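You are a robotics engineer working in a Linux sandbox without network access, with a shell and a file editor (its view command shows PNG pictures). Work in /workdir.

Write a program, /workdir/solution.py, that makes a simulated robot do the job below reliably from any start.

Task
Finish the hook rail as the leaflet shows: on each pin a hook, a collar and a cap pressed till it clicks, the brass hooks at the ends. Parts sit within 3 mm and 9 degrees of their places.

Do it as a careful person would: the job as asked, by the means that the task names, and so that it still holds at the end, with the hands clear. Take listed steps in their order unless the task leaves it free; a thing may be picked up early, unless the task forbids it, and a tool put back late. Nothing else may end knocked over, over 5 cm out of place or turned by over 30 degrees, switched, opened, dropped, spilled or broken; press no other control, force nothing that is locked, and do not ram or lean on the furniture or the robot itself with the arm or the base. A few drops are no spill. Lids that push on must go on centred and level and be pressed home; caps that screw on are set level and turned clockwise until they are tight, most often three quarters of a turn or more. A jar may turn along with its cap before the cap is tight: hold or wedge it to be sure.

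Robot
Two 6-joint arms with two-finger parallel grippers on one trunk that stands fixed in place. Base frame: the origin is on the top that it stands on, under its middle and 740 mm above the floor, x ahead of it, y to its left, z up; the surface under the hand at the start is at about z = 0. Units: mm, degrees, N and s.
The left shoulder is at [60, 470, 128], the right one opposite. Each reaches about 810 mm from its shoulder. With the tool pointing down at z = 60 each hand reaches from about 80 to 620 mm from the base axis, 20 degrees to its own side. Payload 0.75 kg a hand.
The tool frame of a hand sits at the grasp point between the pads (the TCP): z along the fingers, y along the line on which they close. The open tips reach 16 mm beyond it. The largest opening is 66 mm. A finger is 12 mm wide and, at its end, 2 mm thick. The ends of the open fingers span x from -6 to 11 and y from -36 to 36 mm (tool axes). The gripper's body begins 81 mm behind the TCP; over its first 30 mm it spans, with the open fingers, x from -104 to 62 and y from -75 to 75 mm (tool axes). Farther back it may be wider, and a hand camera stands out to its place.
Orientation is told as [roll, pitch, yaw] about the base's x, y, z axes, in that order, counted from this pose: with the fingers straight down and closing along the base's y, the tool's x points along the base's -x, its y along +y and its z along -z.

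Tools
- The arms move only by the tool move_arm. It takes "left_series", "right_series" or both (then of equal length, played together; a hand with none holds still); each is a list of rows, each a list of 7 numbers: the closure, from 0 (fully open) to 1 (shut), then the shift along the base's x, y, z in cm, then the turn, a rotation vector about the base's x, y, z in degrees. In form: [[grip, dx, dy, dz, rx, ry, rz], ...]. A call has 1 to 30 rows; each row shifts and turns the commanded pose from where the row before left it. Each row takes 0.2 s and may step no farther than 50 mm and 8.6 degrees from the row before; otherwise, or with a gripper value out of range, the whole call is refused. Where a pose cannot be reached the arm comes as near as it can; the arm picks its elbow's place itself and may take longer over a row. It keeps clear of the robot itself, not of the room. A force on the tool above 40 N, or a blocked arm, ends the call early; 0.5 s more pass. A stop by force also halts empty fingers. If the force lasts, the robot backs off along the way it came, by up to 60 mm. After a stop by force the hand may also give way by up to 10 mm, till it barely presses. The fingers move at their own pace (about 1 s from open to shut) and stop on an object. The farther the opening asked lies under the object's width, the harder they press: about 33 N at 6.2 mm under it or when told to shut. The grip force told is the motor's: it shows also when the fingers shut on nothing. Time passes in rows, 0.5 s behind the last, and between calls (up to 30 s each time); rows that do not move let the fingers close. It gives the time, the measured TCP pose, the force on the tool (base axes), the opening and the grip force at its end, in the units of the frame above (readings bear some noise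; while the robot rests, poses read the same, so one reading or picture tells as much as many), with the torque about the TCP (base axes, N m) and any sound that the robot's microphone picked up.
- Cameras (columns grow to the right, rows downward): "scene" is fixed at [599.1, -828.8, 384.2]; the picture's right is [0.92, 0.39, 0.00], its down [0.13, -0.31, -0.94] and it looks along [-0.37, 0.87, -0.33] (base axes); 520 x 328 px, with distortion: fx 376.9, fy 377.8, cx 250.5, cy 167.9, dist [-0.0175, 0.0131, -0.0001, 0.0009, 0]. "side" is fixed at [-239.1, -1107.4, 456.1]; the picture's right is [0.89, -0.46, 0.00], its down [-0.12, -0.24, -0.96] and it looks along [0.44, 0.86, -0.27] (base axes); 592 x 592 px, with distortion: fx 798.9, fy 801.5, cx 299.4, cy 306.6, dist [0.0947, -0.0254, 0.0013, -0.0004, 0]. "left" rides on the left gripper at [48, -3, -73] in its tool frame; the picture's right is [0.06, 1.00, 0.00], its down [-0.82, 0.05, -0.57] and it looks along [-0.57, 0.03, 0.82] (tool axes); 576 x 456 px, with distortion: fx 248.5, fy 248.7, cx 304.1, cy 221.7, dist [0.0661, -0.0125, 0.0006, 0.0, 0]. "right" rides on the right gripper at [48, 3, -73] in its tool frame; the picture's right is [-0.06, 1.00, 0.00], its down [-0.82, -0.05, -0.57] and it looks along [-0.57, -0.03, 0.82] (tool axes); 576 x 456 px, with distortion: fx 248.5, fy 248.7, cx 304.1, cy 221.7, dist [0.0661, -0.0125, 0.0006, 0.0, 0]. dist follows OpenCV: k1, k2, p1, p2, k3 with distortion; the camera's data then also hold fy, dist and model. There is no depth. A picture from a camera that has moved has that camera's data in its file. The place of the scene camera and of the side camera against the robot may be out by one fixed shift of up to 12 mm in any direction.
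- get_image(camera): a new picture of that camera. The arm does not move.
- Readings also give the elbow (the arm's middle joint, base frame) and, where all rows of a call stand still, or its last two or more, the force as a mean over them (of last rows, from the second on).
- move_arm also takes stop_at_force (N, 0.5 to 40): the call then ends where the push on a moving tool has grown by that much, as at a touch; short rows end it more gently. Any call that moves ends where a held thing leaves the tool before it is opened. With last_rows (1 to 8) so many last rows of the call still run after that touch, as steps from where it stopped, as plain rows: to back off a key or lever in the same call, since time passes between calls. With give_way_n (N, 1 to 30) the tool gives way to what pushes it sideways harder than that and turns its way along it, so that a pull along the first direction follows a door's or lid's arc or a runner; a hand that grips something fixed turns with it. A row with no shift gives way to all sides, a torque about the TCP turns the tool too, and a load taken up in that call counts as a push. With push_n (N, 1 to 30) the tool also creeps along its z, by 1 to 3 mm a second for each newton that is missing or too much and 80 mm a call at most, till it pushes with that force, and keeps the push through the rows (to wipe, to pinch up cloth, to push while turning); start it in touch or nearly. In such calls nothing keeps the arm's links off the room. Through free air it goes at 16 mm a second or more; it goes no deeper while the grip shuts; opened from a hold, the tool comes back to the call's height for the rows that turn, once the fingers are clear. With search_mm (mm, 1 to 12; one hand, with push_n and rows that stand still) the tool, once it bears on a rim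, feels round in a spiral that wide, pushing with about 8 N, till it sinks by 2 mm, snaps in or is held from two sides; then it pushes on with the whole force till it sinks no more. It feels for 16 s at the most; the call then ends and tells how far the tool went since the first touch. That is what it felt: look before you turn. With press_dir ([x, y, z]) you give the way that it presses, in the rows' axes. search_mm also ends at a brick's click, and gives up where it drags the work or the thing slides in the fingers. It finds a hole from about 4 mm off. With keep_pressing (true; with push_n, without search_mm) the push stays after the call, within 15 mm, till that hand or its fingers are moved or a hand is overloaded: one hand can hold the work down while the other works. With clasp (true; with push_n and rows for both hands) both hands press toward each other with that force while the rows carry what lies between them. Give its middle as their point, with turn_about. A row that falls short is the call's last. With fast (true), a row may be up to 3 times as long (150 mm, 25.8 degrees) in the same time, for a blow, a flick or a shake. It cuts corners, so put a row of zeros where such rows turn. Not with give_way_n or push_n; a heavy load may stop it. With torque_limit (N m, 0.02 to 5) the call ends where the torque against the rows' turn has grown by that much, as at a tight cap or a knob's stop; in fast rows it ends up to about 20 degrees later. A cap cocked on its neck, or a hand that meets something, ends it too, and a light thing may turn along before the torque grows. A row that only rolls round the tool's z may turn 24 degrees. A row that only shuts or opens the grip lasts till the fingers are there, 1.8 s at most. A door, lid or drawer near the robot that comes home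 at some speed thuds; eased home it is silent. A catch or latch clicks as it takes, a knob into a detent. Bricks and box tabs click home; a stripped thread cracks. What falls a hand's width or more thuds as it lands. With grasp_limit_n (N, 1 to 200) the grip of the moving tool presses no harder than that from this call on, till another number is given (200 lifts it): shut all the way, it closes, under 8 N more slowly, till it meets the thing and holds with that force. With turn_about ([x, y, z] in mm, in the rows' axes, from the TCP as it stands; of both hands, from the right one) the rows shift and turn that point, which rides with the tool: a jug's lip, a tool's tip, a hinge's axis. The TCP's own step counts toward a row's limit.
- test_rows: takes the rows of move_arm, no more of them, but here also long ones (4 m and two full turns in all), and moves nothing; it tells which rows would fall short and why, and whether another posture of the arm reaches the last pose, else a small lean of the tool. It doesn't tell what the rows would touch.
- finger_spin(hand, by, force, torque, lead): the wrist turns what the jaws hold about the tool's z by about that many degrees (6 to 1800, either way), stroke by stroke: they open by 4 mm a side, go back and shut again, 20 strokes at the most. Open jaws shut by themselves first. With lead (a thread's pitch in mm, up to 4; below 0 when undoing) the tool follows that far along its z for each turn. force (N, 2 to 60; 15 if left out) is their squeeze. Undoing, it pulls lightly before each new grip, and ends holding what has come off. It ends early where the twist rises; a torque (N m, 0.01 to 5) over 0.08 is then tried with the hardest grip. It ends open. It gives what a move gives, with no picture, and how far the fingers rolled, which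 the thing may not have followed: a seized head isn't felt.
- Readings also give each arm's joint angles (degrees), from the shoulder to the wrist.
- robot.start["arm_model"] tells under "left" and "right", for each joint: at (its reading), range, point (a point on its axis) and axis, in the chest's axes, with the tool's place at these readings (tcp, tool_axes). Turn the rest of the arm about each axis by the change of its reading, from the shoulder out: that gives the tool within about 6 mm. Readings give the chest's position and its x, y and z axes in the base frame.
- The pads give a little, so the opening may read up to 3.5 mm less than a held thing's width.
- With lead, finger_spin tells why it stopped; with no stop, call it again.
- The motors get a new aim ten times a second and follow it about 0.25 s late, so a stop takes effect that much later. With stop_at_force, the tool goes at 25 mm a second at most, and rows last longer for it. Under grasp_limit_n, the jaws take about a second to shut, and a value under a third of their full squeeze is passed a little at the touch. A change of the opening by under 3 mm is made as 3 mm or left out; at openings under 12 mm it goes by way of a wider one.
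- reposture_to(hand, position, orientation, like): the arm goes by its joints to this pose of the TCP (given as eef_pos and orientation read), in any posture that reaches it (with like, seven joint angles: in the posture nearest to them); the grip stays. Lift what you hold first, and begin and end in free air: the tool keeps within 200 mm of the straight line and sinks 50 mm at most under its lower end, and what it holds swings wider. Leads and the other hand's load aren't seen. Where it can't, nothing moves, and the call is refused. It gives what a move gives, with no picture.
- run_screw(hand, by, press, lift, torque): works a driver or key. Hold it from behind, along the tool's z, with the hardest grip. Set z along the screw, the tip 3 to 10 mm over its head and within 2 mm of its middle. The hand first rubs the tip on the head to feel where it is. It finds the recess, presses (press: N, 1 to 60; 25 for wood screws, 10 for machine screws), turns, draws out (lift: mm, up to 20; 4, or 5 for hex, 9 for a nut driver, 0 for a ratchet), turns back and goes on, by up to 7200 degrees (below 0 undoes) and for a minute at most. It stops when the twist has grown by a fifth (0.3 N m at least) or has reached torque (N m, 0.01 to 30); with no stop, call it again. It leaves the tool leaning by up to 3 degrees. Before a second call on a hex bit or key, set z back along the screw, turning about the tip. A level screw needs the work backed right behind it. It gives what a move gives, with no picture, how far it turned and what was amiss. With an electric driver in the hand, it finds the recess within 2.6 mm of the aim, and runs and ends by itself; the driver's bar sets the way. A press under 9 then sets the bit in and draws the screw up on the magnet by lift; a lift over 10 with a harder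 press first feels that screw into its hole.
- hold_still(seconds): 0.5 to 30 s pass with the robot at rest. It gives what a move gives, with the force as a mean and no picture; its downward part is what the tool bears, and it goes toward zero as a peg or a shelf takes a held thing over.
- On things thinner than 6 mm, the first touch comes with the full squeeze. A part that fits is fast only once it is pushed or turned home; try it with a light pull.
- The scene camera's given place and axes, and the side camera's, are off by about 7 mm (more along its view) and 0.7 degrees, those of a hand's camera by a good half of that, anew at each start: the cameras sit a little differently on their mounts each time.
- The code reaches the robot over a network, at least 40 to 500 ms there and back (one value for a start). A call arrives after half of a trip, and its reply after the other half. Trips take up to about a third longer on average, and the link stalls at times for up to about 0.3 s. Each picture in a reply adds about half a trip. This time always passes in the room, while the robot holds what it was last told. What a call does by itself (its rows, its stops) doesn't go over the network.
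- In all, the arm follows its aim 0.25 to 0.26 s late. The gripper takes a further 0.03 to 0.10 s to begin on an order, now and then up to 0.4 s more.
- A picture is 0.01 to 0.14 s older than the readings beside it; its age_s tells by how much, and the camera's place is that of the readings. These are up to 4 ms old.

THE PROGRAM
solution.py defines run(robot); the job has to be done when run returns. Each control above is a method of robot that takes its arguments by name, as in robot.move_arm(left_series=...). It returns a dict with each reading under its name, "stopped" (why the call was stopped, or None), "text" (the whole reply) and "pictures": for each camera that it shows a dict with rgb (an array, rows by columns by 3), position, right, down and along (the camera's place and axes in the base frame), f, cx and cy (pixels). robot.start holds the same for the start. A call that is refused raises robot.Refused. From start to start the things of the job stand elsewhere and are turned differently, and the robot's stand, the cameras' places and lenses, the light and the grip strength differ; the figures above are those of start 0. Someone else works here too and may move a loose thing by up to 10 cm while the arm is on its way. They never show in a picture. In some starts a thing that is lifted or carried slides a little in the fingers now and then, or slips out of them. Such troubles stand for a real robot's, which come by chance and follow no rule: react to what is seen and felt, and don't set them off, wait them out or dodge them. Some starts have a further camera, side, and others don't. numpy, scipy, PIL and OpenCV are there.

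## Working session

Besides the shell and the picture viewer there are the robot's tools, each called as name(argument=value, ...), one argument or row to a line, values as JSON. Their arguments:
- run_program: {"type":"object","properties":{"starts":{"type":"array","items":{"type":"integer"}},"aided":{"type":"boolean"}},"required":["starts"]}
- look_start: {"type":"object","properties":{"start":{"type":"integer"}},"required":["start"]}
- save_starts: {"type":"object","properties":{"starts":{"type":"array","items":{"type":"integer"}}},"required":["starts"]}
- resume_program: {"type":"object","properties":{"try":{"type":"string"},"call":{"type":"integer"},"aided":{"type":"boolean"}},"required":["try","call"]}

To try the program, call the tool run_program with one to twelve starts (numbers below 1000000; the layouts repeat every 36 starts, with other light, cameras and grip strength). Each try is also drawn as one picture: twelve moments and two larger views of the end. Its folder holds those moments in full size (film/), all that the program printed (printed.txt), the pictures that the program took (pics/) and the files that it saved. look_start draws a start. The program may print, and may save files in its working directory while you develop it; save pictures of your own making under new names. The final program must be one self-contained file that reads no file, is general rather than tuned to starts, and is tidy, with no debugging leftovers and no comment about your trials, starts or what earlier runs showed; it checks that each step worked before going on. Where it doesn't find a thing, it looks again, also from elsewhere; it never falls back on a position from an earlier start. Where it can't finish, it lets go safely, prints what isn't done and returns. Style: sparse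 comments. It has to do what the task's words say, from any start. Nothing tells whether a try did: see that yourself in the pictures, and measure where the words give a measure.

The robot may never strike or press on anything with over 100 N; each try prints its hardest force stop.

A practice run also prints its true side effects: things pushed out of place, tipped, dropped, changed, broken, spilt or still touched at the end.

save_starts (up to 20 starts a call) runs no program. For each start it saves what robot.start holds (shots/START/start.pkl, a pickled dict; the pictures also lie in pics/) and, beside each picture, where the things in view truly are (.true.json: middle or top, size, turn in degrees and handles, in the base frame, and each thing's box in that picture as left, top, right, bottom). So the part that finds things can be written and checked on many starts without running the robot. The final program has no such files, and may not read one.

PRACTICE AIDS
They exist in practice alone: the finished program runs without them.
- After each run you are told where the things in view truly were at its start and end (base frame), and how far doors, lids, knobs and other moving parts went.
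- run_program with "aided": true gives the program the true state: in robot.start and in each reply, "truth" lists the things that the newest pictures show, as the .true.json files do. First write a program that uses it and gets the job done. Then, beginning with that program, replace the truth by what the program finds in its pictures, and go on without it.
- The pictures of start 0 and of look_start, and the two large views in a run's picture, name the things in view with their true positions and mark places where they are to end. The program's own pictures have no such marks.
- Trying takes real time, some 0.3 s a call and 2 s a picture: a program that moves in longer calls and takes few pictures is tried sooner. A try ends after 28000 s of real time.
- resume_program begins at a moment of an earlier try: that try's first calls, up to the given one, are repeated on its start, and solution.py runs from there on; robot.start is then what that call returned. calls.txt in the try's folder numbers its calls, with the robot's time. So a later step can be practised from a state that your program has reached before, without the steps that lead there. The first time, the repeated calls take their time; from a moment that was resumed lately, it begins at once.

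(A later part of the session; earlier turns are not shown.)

```bash
cd /workdir; cat > /tmp/summ.py <<'E'
import pickle, json, glob, numpy as np
def truth(i):
    seen={}
    for f in sorted(glob.glob(f'shots/{i}/pics/*.true.json')):
        for t in json.load(open(f))['things']:
            seen[(t['name'],tuple(t['centre']))]=t
    return list(seen.values())
if __name__=='__main__':
  for i in range(36):
    s=pickle.load(open(f'shots/{i}/start.pkl','rb'))
    T=truth(i)
    print(i,list(s['pictures']),s['left_eef_pos'],s['right_eef_pos'],s['chest position'],s['arm_model']['left']['point'][0],s['arm_model']['right']['point'][0], len(T))
    names=sorted(set(t['name'] for t in T))
    for n in names:
        L=[t for t in T if t['name']==n]
        print('    ',n,L[0]['size'],L[0]['foot_top_z'],[(int(t['centre'][0]),int(t['centre'][1]))+((int(t['yaw']),) if 'hook' in n or 'rail' in n else ()) for t in L])
E
python3 /tmp/summ.py
```

```text
0 ['scene', 'right', 'left', 'side'] [346.5, 76.1, 230.7] [294.7, -197.2, 268.5] [0.0, 0.2, 128.1] [60.0, 470.0, -48.0] [60.0, -470.0, -48.0] 16
     cream dome cap [15.0, 15.0, 16.0] [18.0, 34.0] [(308, -174), (331, -280), (361, -398), (275, -259), (290, -397)]
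     metal collar [15.0, 15.0, 9.0] [18.0, 27.0] [(509, -216), (509, -302), (429, -406), (390, -244), (410, -340)]
     pinned red rail [379.0, 46.0, 36.0] [18.0, 55.0] [(365, 10, -90)]
     short steel hook [13.0, 45.0, 41.0] [18.0, 58.0] [(421, 445, -147), (385, 345, 57), (424, 284, 150)]
     tall brass hook [13.0, 45.0, 59.0] [18.0, 76.0] [(309, 360, -90), (309, 290, -90)]
1 ['scene', 'right', 'left', 'side'] [266.7, 114.2, 286.4] [330.7, -126.0, 232.0] [0.2, 0.2, 127.9] [60.0, 470.0, -48.0] [60.0, -470.0, -48.0] 16
     cream dome cap [15.0, 15.0, 16.0] [18.0, 34.0] [(371, -187), (335, -260), (365, -322), (255, -164), (280, -290)]
     metal collar [15.0, 15.0, 9.0] [18.0, 27.0] [(465, -200), (509, -255), (466, -376), (427, -237), (405, -331)]
     pinned red rail [379.0, 46.0, 36.0] [18.0, 55.0] [(365, 60, -90)]
     short steel hook [13.0, 45.0, 41.0] [18.0, 58.0] [(379, 417, 131), (447, 400, -99), (425, 334, -99)]
     tall brass hook [13.0, 45.0, 59.0] [18.0, 76.0] [(309, 410, -90), (309, 340, -90)]
2 ['scene', 'right', 'left', 'side'] [326.9, 138.2, 254.4] [354.3, -221.9, 233.2] [0.2, -0.2, 128.1] [60.0, 470.0, -48.0] [60.0, -470.0, -48.0] 16
     cream dome cap [15.0, 15.0, 16.0] [18.0, 34.0] [(365, -223), (312, -244), (311, -332), (231, -173), (280, -290)]
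     metal collar [15.0, 15.0, 9.0] [18.0, 27.0] [(454, -221), (505, -278), (465, -320), (399, -242), (410, -322)]
     pinned red rail [379.0, 46.0, 36.0] [18.0, 55.0] [(365, 60, -90)]
     short steel hook [13.0, 45.0, 41.0] [-1.0, 12.0] [(403, 541, 140), (387, 371, -1), (483, 310, 30)]
     tall brass hook [13.0, 45.0, 59.0] [18.0, 76.0] [(309, 410, -90), (309, 340, -90)]
3 ['scene', 'right', 'left', 'side'] [334.0, 119.3, 268.0] [312.0, -167.7, 233.4] [-0.1, 0.1, 128.0] [60.0, 470.0, -48.0] [60.0, -470.0, -48.0] 16
     cream dome cap [15.0, 15.0, 16.0] [18.0, 34.0] [(369, -227), (325, -257), (307, -330), (279, -116), (280, -290)]
     metal collar [15.0, 15.0, 9.0] [0.0, 9.0] [(535, -224), (465, -260), (524, -272), (425, -186), (388, -286)]
     pinned red rail [379.0, 46.0, 36.0] [18.0, 55.0] [(365, 60, -90)]
     short steel hook [13.0, 45.0, 41.0] [18.0, 58.0] [(401, 495, 14), (532, 450, -172), (483, 284, -177)]
     tall brass hook [13.0, 45.0, 59.0] [18.0, 76.0] [(309, 410, -90), (309, 340, -90)]
4 ['scene', 'right', 'left', 'side'] [338.1, 107.4, 231.8] [312.6, -166.4, 233.3] [-0.0, 0.1, 128.1] [60.0, 470.0, -48.0] [60.0, -470.0, -48.0] 16
     cream dome cap [15.0, 15.0, 16.0] [18.0, 34.0] [(321, -205), (305, -282), (305, -373), (207, -186), (280, -340)]
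     metal collar [15.0, 15.0, 9.0] [18.0, 27.0] [(479, -230), (426, -305), (465, -370), (389, -264), (410, -340)]
     pinned red rail [379.0, 46.0, 36.0] [18.0, 55.0] [(365, 10, -90)]
     short steel hook [13.0, 45.0, 41.0] [18.0, 58.0] [(476, 352, -150), (415, 320, -126), (409, 267, 164)]
     tall brass hook [13.0, 45.0, 59.0] [18.0, 76.0] [(309, 360, -90), (309, 290, -90)]
5 ['scene', 'right', 'left', 'side'] [351.5, 47.6, 231.2] [286.6, -209.6, 309.1] [-0.0, -0.0, 128.0] [60.0, 470.0, -48.0] [60.0, -470.0, -48.0] 16
     cream dome cap [15.0, 15.0, 16.0] [18.0, 34.0] [(372, -258), (301, -279), (383, -344), (272, -202), (282, -372)]
     metal collar [15.0, 15.0, 9.0] [0.0, 9.0] [(534, -256), (439, -316), (465, -370), (410, -235), (419, -411)]
     pinned red rail [379.0, 46.0, 36.0] [18.0, 55.0] [(365, 10, -90)]
     short steel hook [13.0, 45.0, 41.0] [18.0, 58.0] [(489, 412, -24), (482, 347, -113), (535, 285, -91)]
     tall brass hook [13.0, 45.0, 59.0] [18.0, 76.0] [(309, 360, -90), (309, 290, -90)]
6 ['scene', 'right', 'left', 'side'] [330.9, 126.6, 231.9] [311.6, -168.0, 232.5] [-0.2, -0.1, 127.9] [60.0, 470.0, -48.0] [60.0, -470.0, -48.0] 16
     cream dome cap [15.0, 15.0, 16.0] [18.0, 34.0] [(374, -205), (358, -292), (334, -350), (287, -195), (280, -290)]
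     metal collar [15.0, 15.0, 9.0] [18.0, 27.0] [(494, -172), (540, -248), (489, -328), (431, -242), (434, -386)]
     pinned red rail [379.0, 46.0, 36.0] [18.0, 55.0] [(365, 60, -90)]
     short steel hook [13.0, 45.0, 41.0] [18.0, 58.0] [(484, 440, 100), (450, 365, -136), (568, 294, 163)]
     tall brass hook [13.0, 45.0, 59.0] [18.0, 76.0] [(309, 410, -90), (309, 340, -90)]
7 ['scene', 'right', 'left', 'side'] [326.6, 139.0, 277.5] [311.8, -167.8, 232.9] [-0.0, 0.1, 127.9] [60.0, 470.0, -48.0] [60.0, -470.0, -48.0] 16
     cream dome cap [15.0, 15.0, 16.0] [18.0, 34.0] [(334, -185), (367, -236), (322, -372), (279, -162), (280, -290)]
     metal collar [15.0, 15.0, 9.0] [18.0, 27.0] [(490, -176), (478, -232), (502, -316), (434, -217), (432, -351)]
     pinned red rail [379.0, 46.0, 36.0] [18.0, 55.0] [(365, 60, -90)]
     short steel hook [13.0, 45.0, 41.0] [18.0, 58.0] [(398, 494, -21), (505, 394, -109), (506, 352, 99)]
     tall brass hook [13.0, 45.0, 59.0] [18.0, 76.0] [(309, 410, -90), (309, 340, -90)]
8 ['scene', 'right', 'left', 'side'] [322.3, 267.2, 290.9] [348.3, -65.0, 230.9] [-0.0, -0.0, 128.0] [60.0, 470.0, -48.0] [60.0, -470.0, -48.0] 16
     cream dome cap [15.0, 15.0, 16.0] [18.0, 34.0] [(369, -89), (334, -126), (367, -254), (208, -100), (244, -271)]
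     metal collar [15.0, 15.0, 9.0] [18.0, 27.0] [(495, -65), (499, -182), (470, -254), (435, -132), (414, -168)]
     pinned red rail [379.0, 46.0, 36.0] [18.0, 55.0] [(365, 160, -90)]
     short steel hook [13.0, 45.0, 41.0] [18.0, 58.0] [(408, 582, -72), (486, 523, 2), (504, 442, 98)]
     tall brass hook [13.0, 45.0, 59.0] [18.0, 76.0] [(309, 510, -90), (309, 440, -90)]
9 ['scene', 'right', 'left', 'side'] [332.4, 122.6, 231.6] [262.6, -123.7, 287.8] [-0.1, -0.0, 128.1] [60.0, 470.0, -48.0] [60.0, -470.0, -48.0] 16
     cream dome cap [15.0, 15.0, 16.0] [18.0, 34.0] [(384, -149), (334, -237), (335, -363), (279, -214), (280, -387)]
     metal collar [15.0, 15.0, 9.0] [18.0, 27.0] [(495, -175), (483, -215), (521, -339), (401, -206), (450, -321)]
     pinned red rail [379.0, 46.0, 36.0] [18.0, 55.0] [(365, 110, -90)]
     short steel hook [13.0, 45.0, 41.0] [18.0, 58.0] [(499, 475, -106), (395, 433, 54), (452, 340, 166)]
     tall brass hook [13.0, 45.0, 59.0] [18.0, 76.0] [(309, 460, -90), (309, 390, -90)]
10 ['scene', 'right', 'left', 'side'] [338.6, 105.7, 261.1] [308.6, -173.6, 233.0] [0.0, 0.2, 127.9] [60.0, 470.0, -48.0] [60.0, -470.0, -48.0] 16
     cream dome cap [15.0, 15.0, 16.0] [18.0, 34.0] [(318, -181), (377, -279), (367, -365), (280, -230), (289, -372)]
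     metal collar [15.0, 15.0, 9.0] [18.0, 27.0] [(446, -166), (449, -299), (483, -326), (410, -230), (429, -341)]
     pinned red rail [379.0, 46.0, 36.0] [18.0, 55.0] [(365, 60, -90)]
     short steel hook [13.0, 45.0, 41.0] [-1.0, 12.0] [(432, 532, -62), (472, 372, -71), (415, 321, 112)]
     tall brass hook [13.0, 45.0, 59.0] [18.0, 76.0] [(309, 410, -90), (309, 340, -90)]
11 ['scene', 'right', 'left', 'side'] [332.3, 124.3, 271.4] [356.3, -218.9, 232.5] [-0.1, -0.0, 127.9] [60.0, 470.0, -48.0] [60.0, -470.0, -48.0] 16
     cream dome cap [15.0, 15.0, 16.0] [18.0, 34.0] [(356, -173), (315, -232), (345, -358), (296, -170), (296, -306)]
     metal collar [15.0, 15.0, 9.0] [18.0, 27.0] [(472, -181), (445, -292), (481, -346), (384, -260), (391, -318)]
     pinned red rail [379.0, 46.0, 36.0] [18.0, 55.0] [(365, 60, -90)]
     short steel hook [13.0, 45.0, 41.0] [18.0, 58.0] [(386, 469, 31), (472, 368, 120), (399, 338, 145)]
     tall brass hook [13.0, 45.0, 59.0] [18.0, 76.0] [(309, 410, -90), (309, 340, -90)]
12 ['scene', 'right', 'left', 'side'] [325.6, 139.8, 232.4] [335.8, -113.5, 232.1] [-0.1, -0.1, 128.0] [60.0, 470.0, -48.0] [60.0, -470.0, -48.0] 16
     cream dome cap [15.0, 15.0, 16.0] [18.0, 34.0] [(309, -156), (309, -258), (341, -308), (245, -122), (280, -290)]
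     metal collar [15.0, 15.0, 9.0] [18.0, 27.0] [(465, -200), (498, -239), (445, -343), (412, -262), (411, -315)]
     pinned red rail [379.0, 46.0, 36.0] [18.0, 55.0] [(365, 60, -90)]
     short steel hook [13.0, 45.0, 41.0] [18.0, 58.0] [(499, 435, -65), (424, 413, 108), (543, 308, -96)]
     tall brass hook [13.0, 45.0, 59.0] [18.0, 76.0] [(309, 410, -90), (309, 340, -90)]
13 ['scene', 'right', 'left', 'side'] [349.4, 61.3, 231.2] [315.3, -275.3, 308.1] [-0.1, 0.2, 128.1] [60.0, 470.0, -48.0] [60.0, -470.0, -48.0] 16
     cream dome cap [15.0, 15.0, 16.0] [18.0, 34.0] [(302, -181), (380, -324), (344, -387), (250, -293), (280, -390)]
     metal collar [15.0, 15.0, 9.0] [18.0, 27.0] [(458, -263), (481, -333), (445, -380), (427, -308), (410, -390)]
     pinned red rail [379.0, 46.0, 36.0] [18.0, 55.0] [(365, -40, -90)]
     short steel hook [13.0, 45.0, 41.0] [17.0, 58.0] [(510, 385, 62), (432, 280, -90), (498, 255, 106)]
     tall brass hook [13.0, 45.0, 59.0] [18.0, 76.0] [(309, 310, -90), (309, 240, -90)]
14 ['scene', 'right', 'left', 'side'] [289.6, 17.5, 231.3] [297.0, -295.2, 289.1] [-0.1, 0.0, 128.0] [60.0, 470.0, -48.0] [60.0, -470.0, -48.0] 16
     cream dome cap [15.0, 15.0, 16.0] [18.0, 34.0] [(335, -300), (335, -360), (365, -381), (298, -315), (289, -447)]
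     metal collar [15.0, 15.0, 9.0] [18.0, 27.0] [(430, -273), (474, -332), (447, -400), (384, -318), (408, -433)]
     pinned red rail [379.0, 46.0, 36.0] [18.0, 55.0] [(365, -40, -90)]
     short steel hook [13.0, 45.0, 41.0] [18.0, 58.0] [(403, 350, 97), (554, 263, 134), (387, 182, 65)]
     tall brass hook [13.0, 45.0, 59.0] [18.0, 76.0] [(309, 310, -90), (309, 240, -90)]
15 ['scene', 'right', 'left', 'side'] [338.3, 103.7, 232.5] [334.7, -116.0, 232.0] [0.0, 0.2, 128.0] [60.0, 470.0, -48.0] [60.0, -470.0, -48.0] 16
     cream dome cap [15.0, 15.0, 16.0] [18.0, 34.0] [(373, -163), (379, -233), (371, -290), (235, -187), (277, -352)]
     metal collar [15.0, 15.0, 9.0] [18.0, 27.0] [(430, -179), (473, -228), (465, -320), (410, -230), (410, -290)]
     pinned red rail [379.0, 46.0, 36.0] [18.0, 55.0] [(365, 60, -90)]
     short steel hook [13.0, 45.0, 41.0] [18.0, 58.0] [(491, 484, -150), (508, 360, -160), (410, 301, 22)]
     tall brass hook [13.0, 45.0, 59.0] [18.0, 76.0] [(309, 410, -90), (309, 340, -90)]
16 ['scene', 'right', 'left', 'side'] [326.8, 137.1, 232.6] [265.0, -118.9, 285.2] [0.0, 0.2, 128.0] [60.0, 470.0, -48.0] [60.0, -470.0, -48.0] 16
     cream dome cap [15.0, 15.0, 16.0] [18.0, 34.0] [(388, -197), (365, -289), (356, -358), (285, -259), (287, -335)]
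     metal collar [15.0, 15.0, 9.0] [18.0, 27.0] [(490, -187), (501, -250), (516, -390), (427, -195), (429, -304)]
     pinned red rail [379.0, 46.0, 36.0] [18.0, 55.0] [(365, 60, -90)]
     short steel hook [13.0, 45.0, 41.0] [18.0, 58.0] [(413, 410, -179), (458, 387, 7), (451, 287, -30)]
     tall brass hook [13.0, 45.0, 59.0] [18.0, 76.0] [(309, 410, -90), (309, 340, -90)]
17 ['scene', 'right', 'left', 'side'] [349.9, 57.9, 231.6] [306.1, -285.3, 336.1] [-0.1, -0.1, 128.0] [60.0, 470.0, -48.0] [60.0, -470.0, -48.0] 16
     cream dome cap [15.0, 15.0, 16.0] [18.0, 34.0] [(322, -314), (323, -380), (335, -420), (276, -373), (300, -469)]
     metal collar [15.0, 15.0, 9.0] [-3.0, 17.0] [(522, -344), (446, -351), (491, -472), (391, -347), (426, -471)]
     pinned red rail [379.0, 46.0, 36.0] [18.0, 55.0] [(365, -40, -90)]
     short steel hook [13.0, 45.0, 41.0] [18.0, 58.0] [(397, 370, 14), (461, 260, -69), (478, 200, -84)]
     tall brass hook [13.0, 45.0, 59.0] [18.0, 76.0] [(309, 310, -90), (309, 240, -90)]
18 ['scene', 'right', 'left', 'side'] [334.8, 116.9, 263.1] [318.2, -155.2, 259.4] [0.1, -0.1, 128.0] [60.0, 470.0, -48.0] [60.0, -470.0, -48.0] 16
     cream dome cap [15.0, 15.0, 16.0] [18.0, 34.0] [(330, -215), (336, -301), (361, -428), (296, -185), (299, -361)]
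     metal collar [15.0, 15.0, 9.0] [18.0, 27.0] [(500, -235), (503, -293), (526, -374), (420, -207), (410, -362)]
     pinned red rail [379.0, 46.0, 36.0] [18.0, 55.0] [(365, 60, -90)]
     short steel hook [13.0, 45.0, 41.0] [-1.0, 12.0] [(437, 537, 139), (486, 390, 43), (541, 315, -91)]
     tall brass hook [13.0, 45.0, 59.0] [18.0, 76.0] [(309, 410, -90), (309, 340, -90)]
19 ['scene', 'right', 'left', 'side'] [289.6, 18.9, 231.2] [322.9, -266.5, 287.5] [-0.2, 0.1, 128.1] [60.0, 470.0, -48.0] [60.0, -470.0, -48.0] 16
     cream dome cap [15.0, 15.0, 16.0] [18.0, 34.0] [(366, -337), (335, -360), (329, -455), (298, -234), (280, -390)]
     metal collar [15.0, 15.0, 9.0] [-3.0, 17.0] [(520, -270), (446, -377), (528, -467), (426, -294), (407, -439)]
     pinned red rail [379.0, 46.0, 36.0] [18.0, 55.0] [(365, -40, -90)]
     short steel hook [13.0, 45.0, 41.0] [18.0, 58.0] [(465, 387, -110), (432, 280, -90), (499, 262, 118)]
     tall brass hook [13.0, 45.0, 59.0] [18.0, 76.0] [(309, 310, -90), (309, 240, -90)]
20 ['scene', 'right', 'left', 'side'] [345.0, 80.6, 232.1] [329.1, -131.7, 270.9] [0.1, 0.1, 127.8] [60.0, 470.0, -48.0] [60.0, -470.0, -48.0] 16
     cream dome cap [15.0, 15.0, 16.0] [18.0, 34.0] [(309, -141), (307, -256), (370, -325), (270, -170), (289, -340)]
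     metal collar [15.0, 15.0, 9.0] [18.0, 27.0] [(441, -182), (491, -296), (456, -370), (411, -286), (414, -337)]
     pinned red rail [379.0, 46.0, 36.0] [18.0, 55.0] [(365, 60, -90)]
     short steel hook [13.0, 45.0, 41.0] [18.0, 58.0] [(432, 453, 85), (547, 403, 66), (504, 297, 173)]
     tall brass hook [13.0, 45.0, 59.0] [18.0, 76.0] [(309, 410, -90), (309, 340, -90)]
21 ['scene', 'right', 'left', 'side'] [298.7, 191.6, 297.1] [342.4, -90.7, 232.3] [0.1, 0.0, 128.1] [60.0, 470.0, -48.0] [60.0, -470.0, -48.0] 16
     cream dome cap [15.0, 15.0, 16.0] [18.0, 34.0] [(333, -118), (368, -208), (370, -258), (293, -157), (284, -272)]
     metal collar [15.0, 15.0, 9.0] [18.0, 27.0] [(490, -179), (507, -219), (468, -294), (387, -124), (426, -228)]
     pinned red rail [379.0, 46.0, 36.0] [18.0, 55.0] [(365, 110, -90)]
     short steel hook [13.0, 45.0, 41.0] [18.0, 58.0] [(414, 484, 135), (497, 474, 41), (485, 404, -20)]
     tall brass hook [13.0, 45.0, 59.0] [18.0, 76.0] [(309, 460, -90), (309, 390, -90)]
22 ['scene', 'right', 'left', 'side'] [290.1, 2.7, 231.4] [309.2, -323.3, 327.6] [-0.1, -0.1, 128.1] [60.0, 470.0, -48.0] [60.0, -470.0, -48.0] 16
     cream dome cap [15.0, 15.0, 16.0] [18.0, 34.0] [(266, -328), (315, -379), (270, -472), (175, -286), (241, -440)]
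     metal collar [15.0, 15.0, 9.0] [18.0, 27.0] [(420, -342), (428, -389), (441, -435), (372, -358), (354, -458)]
     pinned red rail [379.0, 46.0, 36.0] [18.0, 55.0] [(315, -40, -90)]
     short steel hook [13.0, 45.0, 41.0] [18.0, 58.0] [(439, 329, 160), (346, 273, 160), (432, 233, 46)]
     tall brass hook [13.0, 45.0, 59.0] [18.0, 76.0] [(259, 310, -90), (259, 240, -90)]
23 ['scene', 'right', 'left', 'side'] [396.7, 470.0, 290.6] [321.3, -268.0, 294.9] [-0.1, -0.1, 127.9] [60.0, 470.0, -48.0] [60.0, -470.0, -48.0] 16
     cream dome cap [15.0, 15.0, 16.0] [18.0, 34.0] [(307, -309), (285, -360), (312, -420), (213, -281), (234, -435)]
     metal collar [15.0, 15.0, 9.0] [18.0, 27.0] [(458, -318), (417, -380), (383, -427), (360, -330), (347, -405)]
     pinned red rail [379.0, 46.0, 36.0] [18.0, 55.0] [(315, -40, -90)]
     short steel hook [13.0, 45.0, 41.0] [18.0, 58.0] [(452, 363, 113), (351, 296, -4), (367, 235, -9)]
     tall brass hook [13.0, 45.0, 59.0] [18.0, 76.0] [(259, 310, -90), (259, 240, -90)]
24 ['scene', 'right', 'left', 'side'] [328.0, 135.1, 256.4] [324.2, -143.4, 232.2] [-0.2, -0.0, 127.9] [60.0, 470.0, -48.0] [60.0, -470.0, -48.0] 16
     cream dome cap [15.0, 15.0, 16.0] [18.0, 34.0] [(301, -196), (313, -282), (382, -374), (280, -230), (248, -374)]
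     metal collar [15.0, 15.0, 9.0] [18.0, 27.0] [(466, -241), (504, -260), (490, -349), (419, -202), (405, -264)]
     pinned red rail [379.0, 46.0, 36.0] [18.0, 55.0] [(365, 60, -90)]
     short steel hook [13.0, 45.0, 41.0] [18.0, 58.0] [(379, 428, 37), (560, 386, -47), (492, 305, 145)]
     tall brass hook [13.0, 45.0, 59.0] [18.0, 76.0] [(309, 410, -90), (309, 340, -90)]
25 ['scene', 'right', 'left', 'side'] [325.3, 140.7, 265.2] [331.9, -123.9, 253.0] [0.2, -0.0, 128.2] [60.0, 470.0, -48.0] [60.0, -470.0, -48.0] 16
     cream dome cap [15.0, 15.0, 16.0] [18.0, 34.0] [(365, -183), (335, -260), (355, -338), (256, -144), (284, -307)]
     metal collar [15.0, 15.0, 9.0] [18.0, 27.0] [(505, -222), (433, -248), (426, -337), (383, -224), (382, -256)]
     pinned red rail [379.0, 46.0, 36.0] [18.0, 55.0] [(365, 60, -90)]
     short steel hook [13.0, 45.0, 41.0] [18.0, 58.0] [(397, 451, -170), (473, 399, 176), (432, 315, -89)]
     tall brass hook [13.0, 45.0, 59.0] [18.0, 76.0] [(309, 410, -90), (309, 340, -90)]
26 ['scene', 'right', 'left', 'side'] [320.4, 151.2, 232.7] [356.1, -219.9, 233.4] [0.0, -0.1, 128.2] [60.0, 470.0, -48.0] [60.0, -470.0, -48.0] 16
     cream dome cap [15.0, 15.0, 16.0] [18.0, 34.0] [(334, -244), (373, -263), (387, -349), (280, -216), (299, -329)]
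     metal collar [15.0, 15.0, 9.0] [18.0, 27.0] [(450, -227), (465, -260), (479, -355), (421, -190), (410, -290)]
     pinned red rail [379.0, 46.0, 36.0] [18.0, 55.0] [(365, 60, -90)]
     short steel hook [13.0, 45.0, 41.0] [18.0, 58.0] [(404, 446, 21), (575, 426, 18), (430, 285, 133)]
     tall brass hook [13.0, 45.0, 59.0] [18.0, 76.0] [(309, 410, -90), (309, 340, -90)]
27 ['scene', 'right', 'left', 'side'] [270.2, 105.5, 284.3] [312.2, -168.1, 265.2] [-0.1, 0.1, 128.1] [60.0, 470.0, -48.0] [60.0, -470.0, -48.0] 16
     cream dome cap [15.0, 15.0, 16.0] [18.0, 34.0] [(362, -167), (332, -226), (375, -276), (216, -197), (297, -314)]
     metal collar [15.0, 15.0, 9.0] [18.0, 27.0] [(514, -200), (434, -252), (490, -371), (407, -198), (400, -335)]
     pinned red rail [379.0, 46.0, 36.0] [18.0, 55.0] [(365, 60, -90)]
     short steel hook [13.0, 45.0, 41.0] [18.0, 58.0] [(385, 483, 60), (505, 350, 101), (450, 316, -8)]
     tall brass hook [13.0, 45.0, 59.0] [18.0, 76.0] [(309, 410, -90), (309, 340, -90)]
28 ['scene', 'right', 'left', 'side'] [287.7, 38.9, 269.6] [379.9, -379.3, 273.6] [-0.0, 0.1, 127.9] [60.0, 470.0, -48.0] [60.0, -470.0, -48.0] 16
     cream dome cap [15.0, 15.0, 16.0] [18.0, 34.0] [(300, -271), (318, -402), (356, -456), (281, -356), (280, -390)]
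     metal collar [15.0, 15.0, 9.0] [18.0, 27.0] [(456, -283), (523, -343), (444, -434), (381, -267), (385, -409)]
     pinned red rail [379.0, 46.0, 36.0] [18.0, 55.0] [(365, -40, -90)]
     short steel hook [13.0, 45.0, 41.0] [18.0, 58.0] [(406, 359, 8), (406, 252, 109), (444, 209, -127)]
     tall brass hook [13.0, 45.0, 59.0] [18.0, 76.0] [(309, 310, -90), (309, 240, -90)]
29 ['scene', 'right', 'left', 'side'] [289.2, 24.8, 231.5] [349.4, -326.0, 267.1] [-0.0, 0.1, 128.0] [60.0, 470.0, -48.0] [60.0, -470.0, -48.0] 16
     cream dome cap [15.0, 15.0, 16.0] [18.0, 34.0] [(331, -322), (335, -360), (326, -390), (263, -228), (288, -372)]
     metal collar [15.0, 15.0, 9.0] [18.0, 27.0] [(461, -268), (497, -362), (475, -402), (417, -263), (404, -359)]
     pinned red rail [379.0, 46.0, 36.0] [18.0, 55.0] [(365, -40, -90)]
     short steel hook [13.0, 45.0, 41.0] [18.0, 58.0] [(495, 394, -24), (490, 302, -12), (423, 182, -143)]
     tall brass hook [13.0, 45.0, 59.0] [18.0, 76.0] [(309, 310, -90), (309, 240, -90)]
30 ['scene', 'right', 'left', 'side'] [344.4, 84.5, 261.6] [325.0, -141.2, 232.6] [-0.0, -0.1, 127.9] [60.0, 470.0, -48.0] [60.0, -470.0, -48.0] 16
     cream dome cap [15.0, 15.0, 16.0] [18.0, 34.0] [(342, -179), (371, -281), (328, -423), (278, -194), (298, -292)]
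     metal collar [15.0, 15.0, 9.0] [18.0, 27.0] [(496, -202), (510, -248), (475, -354), (388, -243), (432, -346)]
     pinned red rail [379.0, 46.0, 36.0] [18.0, 55.0] [(365, 60, -90)]
     short steel hook [13.0, 45.0, 41.0] [-1.0, 12.0] [(361, 545, 107), (408, 366, 70), (534, 291, -154)]
     tall brass hook [13.0, 45.0, 59.0] [18.0, 76.0] [(309, 410, -90), (309, 340, -90)]
31 ['scene', 'right', 'left', 'side'] [337.4, 108.1, 231.5] [323.6, -144.2, 232.3] [-0.1, 0.0, 128.1] [60.0, 470.0, -48.0] [60.0, -470.0, -48.0] 16
     cream dome cap [15.0, 15.0, 16.0] [18.0, 34.0] [(316, -172), (317, -270), (304, -388), (219, -199), (280, -290)]
     metal collar [15.0, 15.0, 9.0] [18.0, 27.0] [(457, -229), (478, -291), (491, -337), (383, -240), (434, -267)]
     pinned red rail [379.0, 46.0, 36.0] [18.0, 55.0] [(365, 60, -90)]
     short steel hook [13.0, 45.0, 41.0] [18.0, 58.0] [(393, 425, 22), (479, 390, -85), (463, 281, 82)]
     tall brass hook [13.0, 45.0, 59.0] [18.0, 76.0] [(309, 410, -90), (309, 340, -90)]
32 ['scene', 'right', 'left', 'side'] [344.9, 80.4, 231.2] [324.4, -141.9, 232.4] [-0.0, 0.1, 128.0] [60.0, 470.0, -48.0] [60.0, -470.0, -48.0] 16
     cream dome cap [15.0, 15.0, 16.0] [18.0, 34.0] [(384, -167), (336, -293), (366, -363), (276, -271), (290, -318)]
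     metal collar [15.0, 15.0, 9.0] [18.0, 27.0] [(482, -188), (504, -262), (523, -326), (428, -288), (431, -340)]
     pinned red rail [379.0, 46.0, 36.0] [18.0, 55.0] [(365, 60, -90)]
     short steel hook [13.0, 45.0, 41.0] [18.0, 58.0] [(395, 410, -83), (501, 343, 160), (467, 293, -70)]
     tall brass hook [13.0, 45.0, 59.0] [18.0, 76.0] [(309, 410, -90), (309, 340, -90)]
33 ['scene', 'right', 'left', 'side'] [352.5, 40.3, 231.4] [354.9, -331.2, 233.8] [0.1, 0.1, 128.0] [60.0, 470.0, -48.0] [60.0, -470.0, -48.0] 16
     cream dome cap [15.0, 15.0, 16.0] [18.0, 34.0] [(347, -272), (321, -356), (307, -424), (290, -373), (265, -474)]
     metal collar [15.0, 15.0, 9.0] [18.0, 27.0] [(498, -279), (520, -361), (455, -390), (407, -270), (422, -414)]
     pinned red rail [379.0, 46.0, 36.0] [18.0, 55.0] [(365, -40, -90)]
     short steel hook [13.0, 45.0, 41.0] [18.0, 58.0] [(400, 375, -89), (442, 313, -61), (498, 255, -92)]
     tall brass hook [13.0, 45.0, 59.0] [18.0, 76.0] [(309, 310, -90), (309, 240, -90)]
34 ['scene', 'right', 'left', 'side'] [324.1, 143.3, 232.6] [324.7, -140.7, 233.1] [0.1, -0.2, 128.0] [60.0, 470.0, -48.0] [60.0, -470.0, -48.0] 16
     cream dome cap [15.0, 15.0, 16.0] [18.0, 34.0] [(350, -226), (366, -274), (309, -296), (213, -180), (277, -347)]
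     metal collar [15.0, 15.0, 9.0] [18.0, 27.0] [(450, -182), (465, -260), (478, -297), (398, -209), (401, -312)]
     pinned red rail [379.0, 46.0, 36.0] [18.0, 55.0] [(365, 60, -90)]
     short steel hook [13.0, 45.0, 41.0] [18.0, 58.0] [(483, 453, 146), (392, 362, -137), (480, 308, 78)]
     tall brass hook [13.0, 45.0, 59.0] [18.0, 76.0] [(309, 410, -90), (309, 340, -90)]
35 ['scene', 'right', 'left', 'side'] [276.1, 90.0, 278.5] [362.9, -208.0, 232.7] [-0.2, -0.0, 128.0] [60.0, 470.0, -48.0] [60.0, -470.0, -48.0] 16
     cream dome cap [15.0, 15.0, 16.0] [18.0, 34.0] [(379, -233), (388, -278), (416, -307), (264, -199), (288, -367)]
     metal collar [15.0, 15.0, 9.0] [18.0, 27.0] [(504, -218), (508, -272), (521, -349), (436, -247), (448, -359)]
     pinned red rail [379.0, 46.0, 36.0] [18.0, 55.0] [(365, 60, -90)]
     short steel hook [13.0, 45.0, 41.0] [-1.0, 12.0] [(383, 526, -53), (508, 356, -9), (420, 328, 141)]
     tall brass hook [13.0, 45.0, 59.0] [18.0, 76.0] [(309, 410, -90), (309, 340, -90)]
```

```bash
cd /workdir; cat > /tmp/odd.py <<'E'
import sys; sys.path.insert(0,'/tmp')
from summ import *
for i in range(36):
    for t in truth(i):
        if t['tilt']!=0 or t['foot_top_z'][0]!=18: print(i,{k:v for k,v in t.items() if k!='box'})
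E
python3 /tmp/odd.py
python3 - <<'E'
import cv2, numpy as np
im=cv2.imread('/workdir/shots/0/pics/000_side.png')
cv2.imwrite('/tmp/a.png',cv2.resize(im[160:400,340:592],None,fx=4,fy=4,interpolation=cv2.INTER_CUBIC))
im=cv2.imread('/workdir/shots/0/pics/000_left.png')
cv2.imwrite('/tmp/b.png',cv2.resize(im,None,fx=2,fy=2,interpolation=cv2.INTER_CUBIC))
E
```

```text
2 {'name': 'short steel hook', 'centre': [403.0, 541.0, 6.0], 'size': [13.0, 45.0, 41.0], 'yaw': 140.0, 'tilt': 90, 'foot_top_z': [-1.0, 12.0]}
3 {'name': 'metal collar', 'centre': [535.0, -224.0, 5.0], 'size': [15.0, 15.0, 9.0], 'yaw': 105.0, 'tilt': 180, 'foot_top_z': [0.0, 9.0]}
3 {'name': 'short steel hook', 'centre': [532.0, 450.0, 12.0], 'size': [13.0, 45.0, 41.0], 'yaw': -172.0, 'tilt': 107, 'foot_top_z': [-8.0, 32.0]}
3 {'name': 'metal collar', 'centre': [524.0, -272.0, 7.0], 'size': [15.0, 15.0, 9.0], 'yaw': 80.0, 'tilt': 90, 'foot_top_z': [-3.0, 17.0]}
5 {'name': 'metal collar', 'centre': [534.0, -256.0, 5.0], 'size': [15.0, 15.0, 9.0], 'yaw': -141.0, 'tilt': 180, 'foot_top_z': [0.0, 9.0]}
5 {'name': 'short steel hook', 'centre': [535.0, 285.0, 28.0], 'size': [13.0, 45.0, 41.0], 'yaw': -91.0, 'tilt': 35, 'foot_top_z': [-1.0, 58.0]}
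6 {'name': 'metal collar', 'centre': [540.0, -248.0, 5.0], 'size': [15.0, 15.0, 9.0], 'yaw': -73.0, 'tilt': 180, 'foot_top_z': [0.0, 9.0]}
6 {'name': 'short steel hook', 'centre': [568.0, 294.0, 6.0], 'size': [13.0, 45.0, 41.0], 'yaw': 163.0, 'tilt': 90, 'foot_top_z': [-1.0, 12.0]}
6 {'name': 'metal collar', 'centre': [434.0, -386.0, 7.0], 'size': [15.0, 15.0, 9.0], 'yaw': -177.0, 'tilt': 90, 'foot_top_z': [-3.0, 17.0]}
9 {'name': 'metal collar', 'centre': [521.0, -339.0, 7.0], 'size': [15.0, 15.0, 9.0], 'yaw': -87.0, 'tilt': 90, 'foot_top_z': [-3.0, 17.0]}
9 {'name': 'cream dome cap', 'centre': [335.0, -363.0, 8.0], 'size': [15.0, 15.0, 16.0], 'yaw': -35.0, 'tilt': 159, 'foot_top_z': [-2.0, 19.0]}
9 {'name': 'cream dome cap', 'centre': [280.0, -387.0, 8.0], 'size': [15.0, 15.0, 16.0], 'yaw': 179.0, 'tilt': 0, 'foot_top_z': [0.0, 16.0]}
10 {'name': 'short steel hook', 'centre': [432.0, 532.0, 6.0], 'size': [13.0, 45.0, 41.0], 'yaw': -62.0, 'tilt': 90, 'foot_top_z': [-1.0, 12.0]}
12 {'name': 'short steel hook', 'centre': [543.0, 308.0, 6.0], 'size': [13.0, 45.0, 41.0], 'yaw': -96.0, 'tilt': 90, 'foot_top_z': [-1.0, 12.0]}
13 {'name': 'short steel hook', 'centre': [510.0, 385.0, 38.0], 'size': [13.0, 45.0, 41.0], 'yaw': 62.0, 'tilt': 0, 'foot_top_z': [17.0, 58.0]}
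14 {'name': 'short steel hook', 'centre': [554.0, 263.0, 6.0], 'size': [13.0, 45.0, 41.0], 'yaw': 134.0, 'tilt': 90, 'foot_top_z': [-1.0, 12.0]}
16 {'name': 'metal collar', 'centre': [516.0, -390.0, 5.0], 'size': [15.0, 15.0, 9.0], 'yaw': -166.0, 'tilt': 0, 'foot_top_z': [0.0, 9.0]}
17 {'name': 'metal collar', 'centre': [522.0, -344.0, 7.0], 'size': [15.0, 15.0, 9.0], 'yaw': 87.0, 'tilt': 90, 'foot_top_z': [-3.0, 17.0]}
18 {'name': 'short steel hook', 'centre': [437.0, 537.0, 6.0], 'size': [13.0, 45.0, 41.0], 'yaw': 139.0, 'tilt': 90, 'foot_top_z': [-1.0, 12.0]}
18 {'name': 'metal collar', 'centre': [526.0, -374.0, 7.0], 'size': [15.0, 15.0, 9.0], 'yaw': 96.0, 'tilt': 90, 'foot_top_z': [-3.0, 17.0]}
18 {'name': 'short steel hook', 'centre': [541.0, 315.0, 20.0], 'size': [13.0, 45.0, 41.0], 'yaw': -91.0, 'tilt': 0, 'foot_top_z': [0.0, 40.0]}
18 {'name': 'cream dome cap', 'centre': [361.0, -428.0, 7.0], 'size': [15.0, 15.0, 16.0], 'yaw': 14.0, 'tilt': 90, 'foot_top_z': [-1.0, 16.0]}
19 {'name': 'metal collar', 'centre': [520.0, -270.0, 7.0], 'size': [15.0, 15.0, 9.0], 'yaw': 87.0, 'tilt': 90, 'foot_top_z': [-3.0, 17.0]}
19 {'name': 'metal collar', 'centre': [528.0, -467.0, 7.0], 'size': [15.0, 15.0, 9.0], 'yaw': -95.0, 'tilt': 90, 'foot_top_z': [-3.0, 17.0]}
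20 {'name': 'short steel hook', 'centre': [547.0, 403.0, 6.0], 'size': [13.0, 45.0, 41.0], 'yaw': 66.0, 'tilt': 90, 'foot_top_z': [-1.0, 12.0]}
24 {'name': 'short steel hook', 'centre': [560.0, 386.0, 6.0], 'size': [13.0, 45.0, 41.0], 'yaw': -47.0, 'tilt': 90, 'foot_top_z': [-1.0, 12.0]}
26 {'name': 'short steel hook', 'centre': [575.0, 426.0, 6.0], 'size': [13.0, 45.0, 41.0], 'yaw': 18.0, 'tilt': 90, 'foot_top_z': [-1.0, 12.0]}
28 {'name': 'metal collar', 'centre': [523.0, -343.0, 5.0], 'size': [15.0, 15.0, 9.0], 'yaw': -18.0, 'tilt': 0, 'foot_top_z': [0.0, 9.0]}
30 {'name': 'short steel hook', 'centre': [361.0, 545.0, 6.0], 'size': [13.0, 45.0, 41.0], 'yaw': 107.0, 'tilt': 90, 'foot_top_z': [-1.0, 12.0]}
30 {'name': 'short steel hook', 'centre': [534.0, 291.0, 20.0], 'size': [13.0, 45.0, 41.0], 'yaw': -154.0, 'tilt': 0, 'foot_top_z': [0.0, 40.0]}
30 {'name': 'cream dome cap', 'centre': [328.0, -423.0, 7.0], 'size': [15.0, 15.0, 16.0], 'yaw': 134.0, 'tilt': 88, 'foot_top_z': [-3.0, 18.0]}
31 {'name': 'cream dome cap', 'centre': [304.0, -388.0, 8.0], 'size': [15.0, 15.0, 16.0], 'yaw': 14.0, 'tilt': 0, 'foot_top_z': [0.0, 16.0]}
32 {'name': 'metal collar', 'centre': [523.0, -326.0, 7.0], 'size': [15.0, 15.0, 9.0], 'yaw': -84.0, 'tilt': 90, 'foot_top_z': [-3.0, 17.0]}
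33 {'name': 'metal collar', 'centre': [520.0, -361.0, 7.0], 'size': [15.0, 15.0, 9.0], 'yaw': -96.0, 'tilt': 90, 'foot_top_z': [-3.0, 17.0]}
35 {'name': 'short steel hook', 'centre': [383.0, 526.0, 6.0], 'size': [13.0, 45.0, 41.0], 'yaw': -53.0, 'tilt': 90, 'foot_top_z': [-1.0, 12.0]}
35 {'name': 'metal collar', 'centre': [521.0, -349.0, 7.0], 'size': [15.0, 15.0, 9.0], 'yaw': 81.0, 'tilt': 90, 'foot_top_z': [-3.0, 17.0]}
```

View /tmp/a.png

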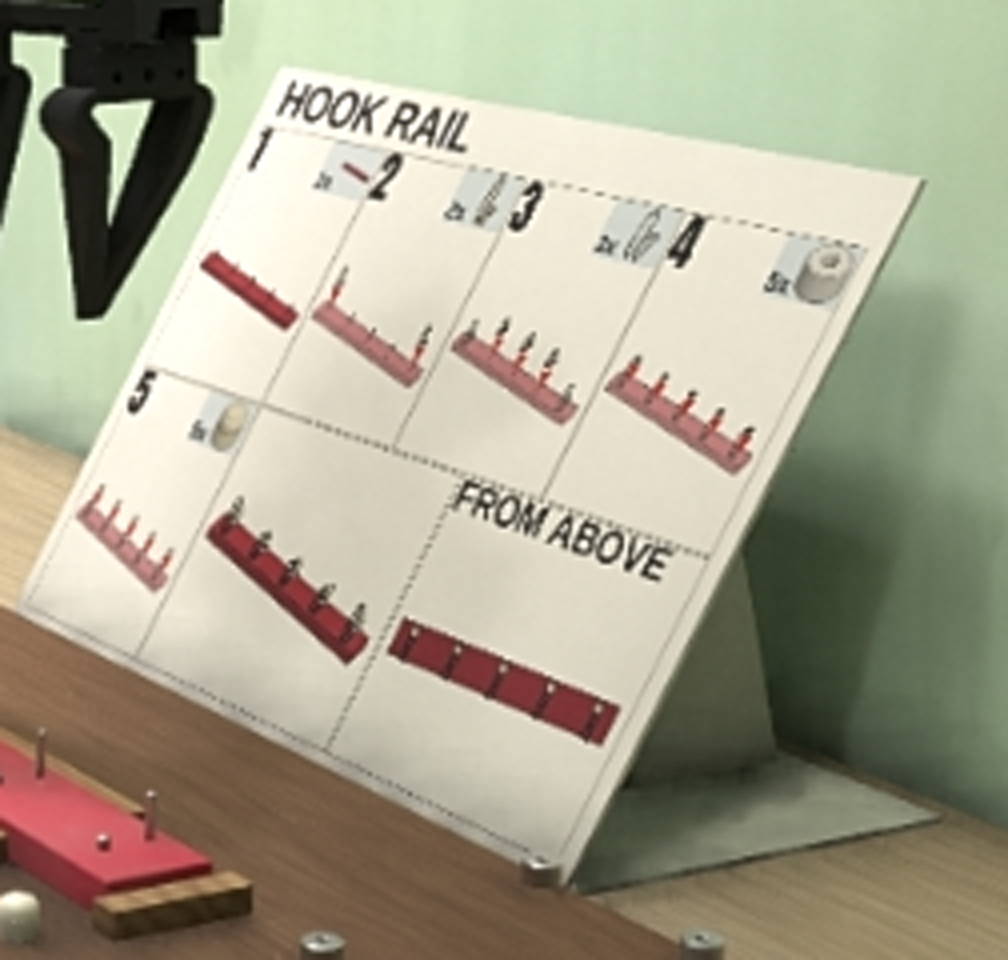

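View /tmp/b.png

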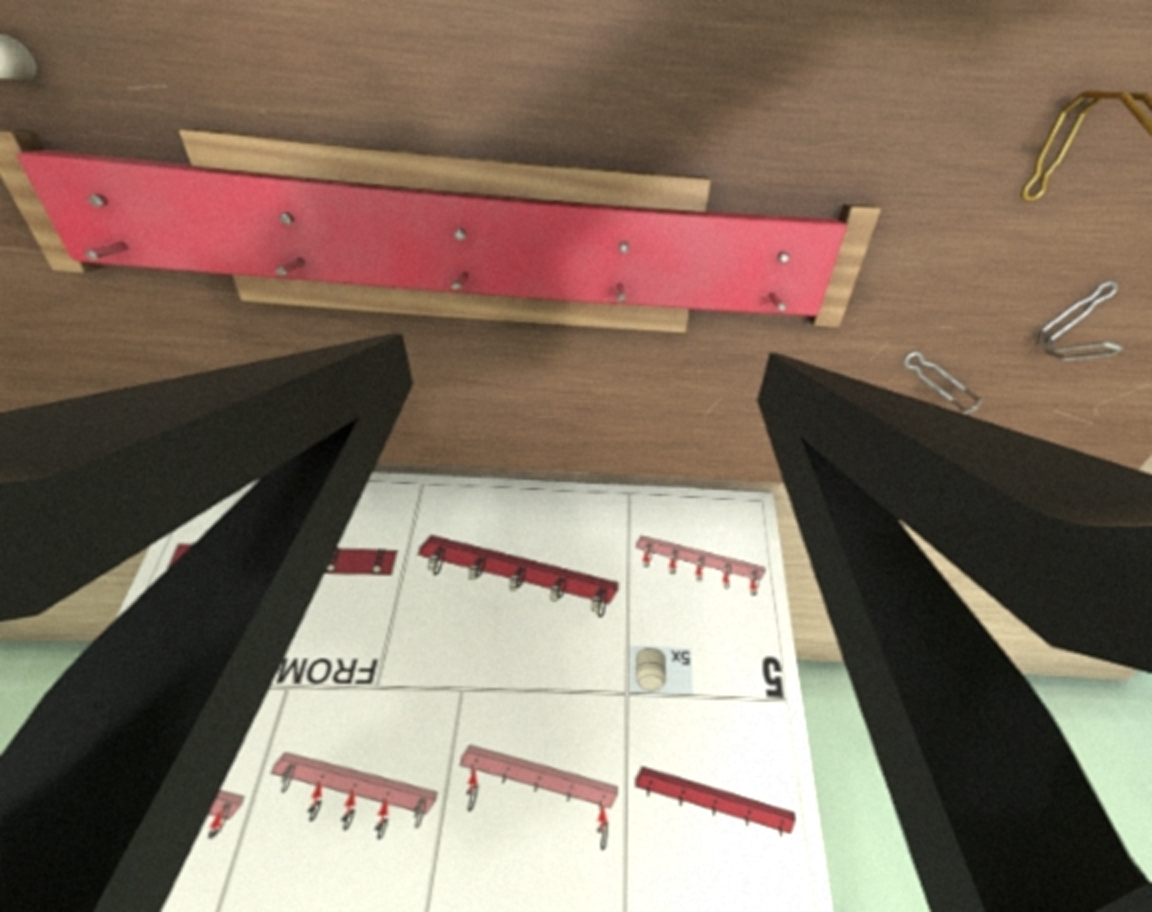

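```bash
cd /workdir; python3 - <<'E'
import cv2, numpy as np
def mont(cam,ids,cols,crop=None,s=1):
    ims=[]
    for i in ids:
        im=cv2.imread(f'shots/{i}/pics/000_{cam}.png')
        if crop: im=im[crop[1]:crop[3],crop[0]:crop[2]]
        im=cv2.resize(im,None,fx=s,fy=s,interpolation=cv2.INTER_CUBIC)
        cv2.putText(im,str(i),(5,20),0,0.7,(0,255,255),2)
        ims.append(im)
    h=max(i.shape[0] for i in ims); w=max(i.shape[1] for i in ims)
    ims=[cv2.copyMakeBorder(i,0,h-i.shape[0],0,w-i.shape[1],0) for i in ims]
    return np.vstack([np.hstack(ims[k:k+cols]) for k in range(0,len(ims),cols)])
cv2.imwrite('/tmp/a.png',mont('scene',[1,2,3,5,6,8,9,18,22,23,30,35],3))
cv2.imwrite('/tmp/b.png',mont('right',[1,2,3,5,6,8,9,18,22,23,30,35],4,s=0.8))
E
```

```text
(no output)
```

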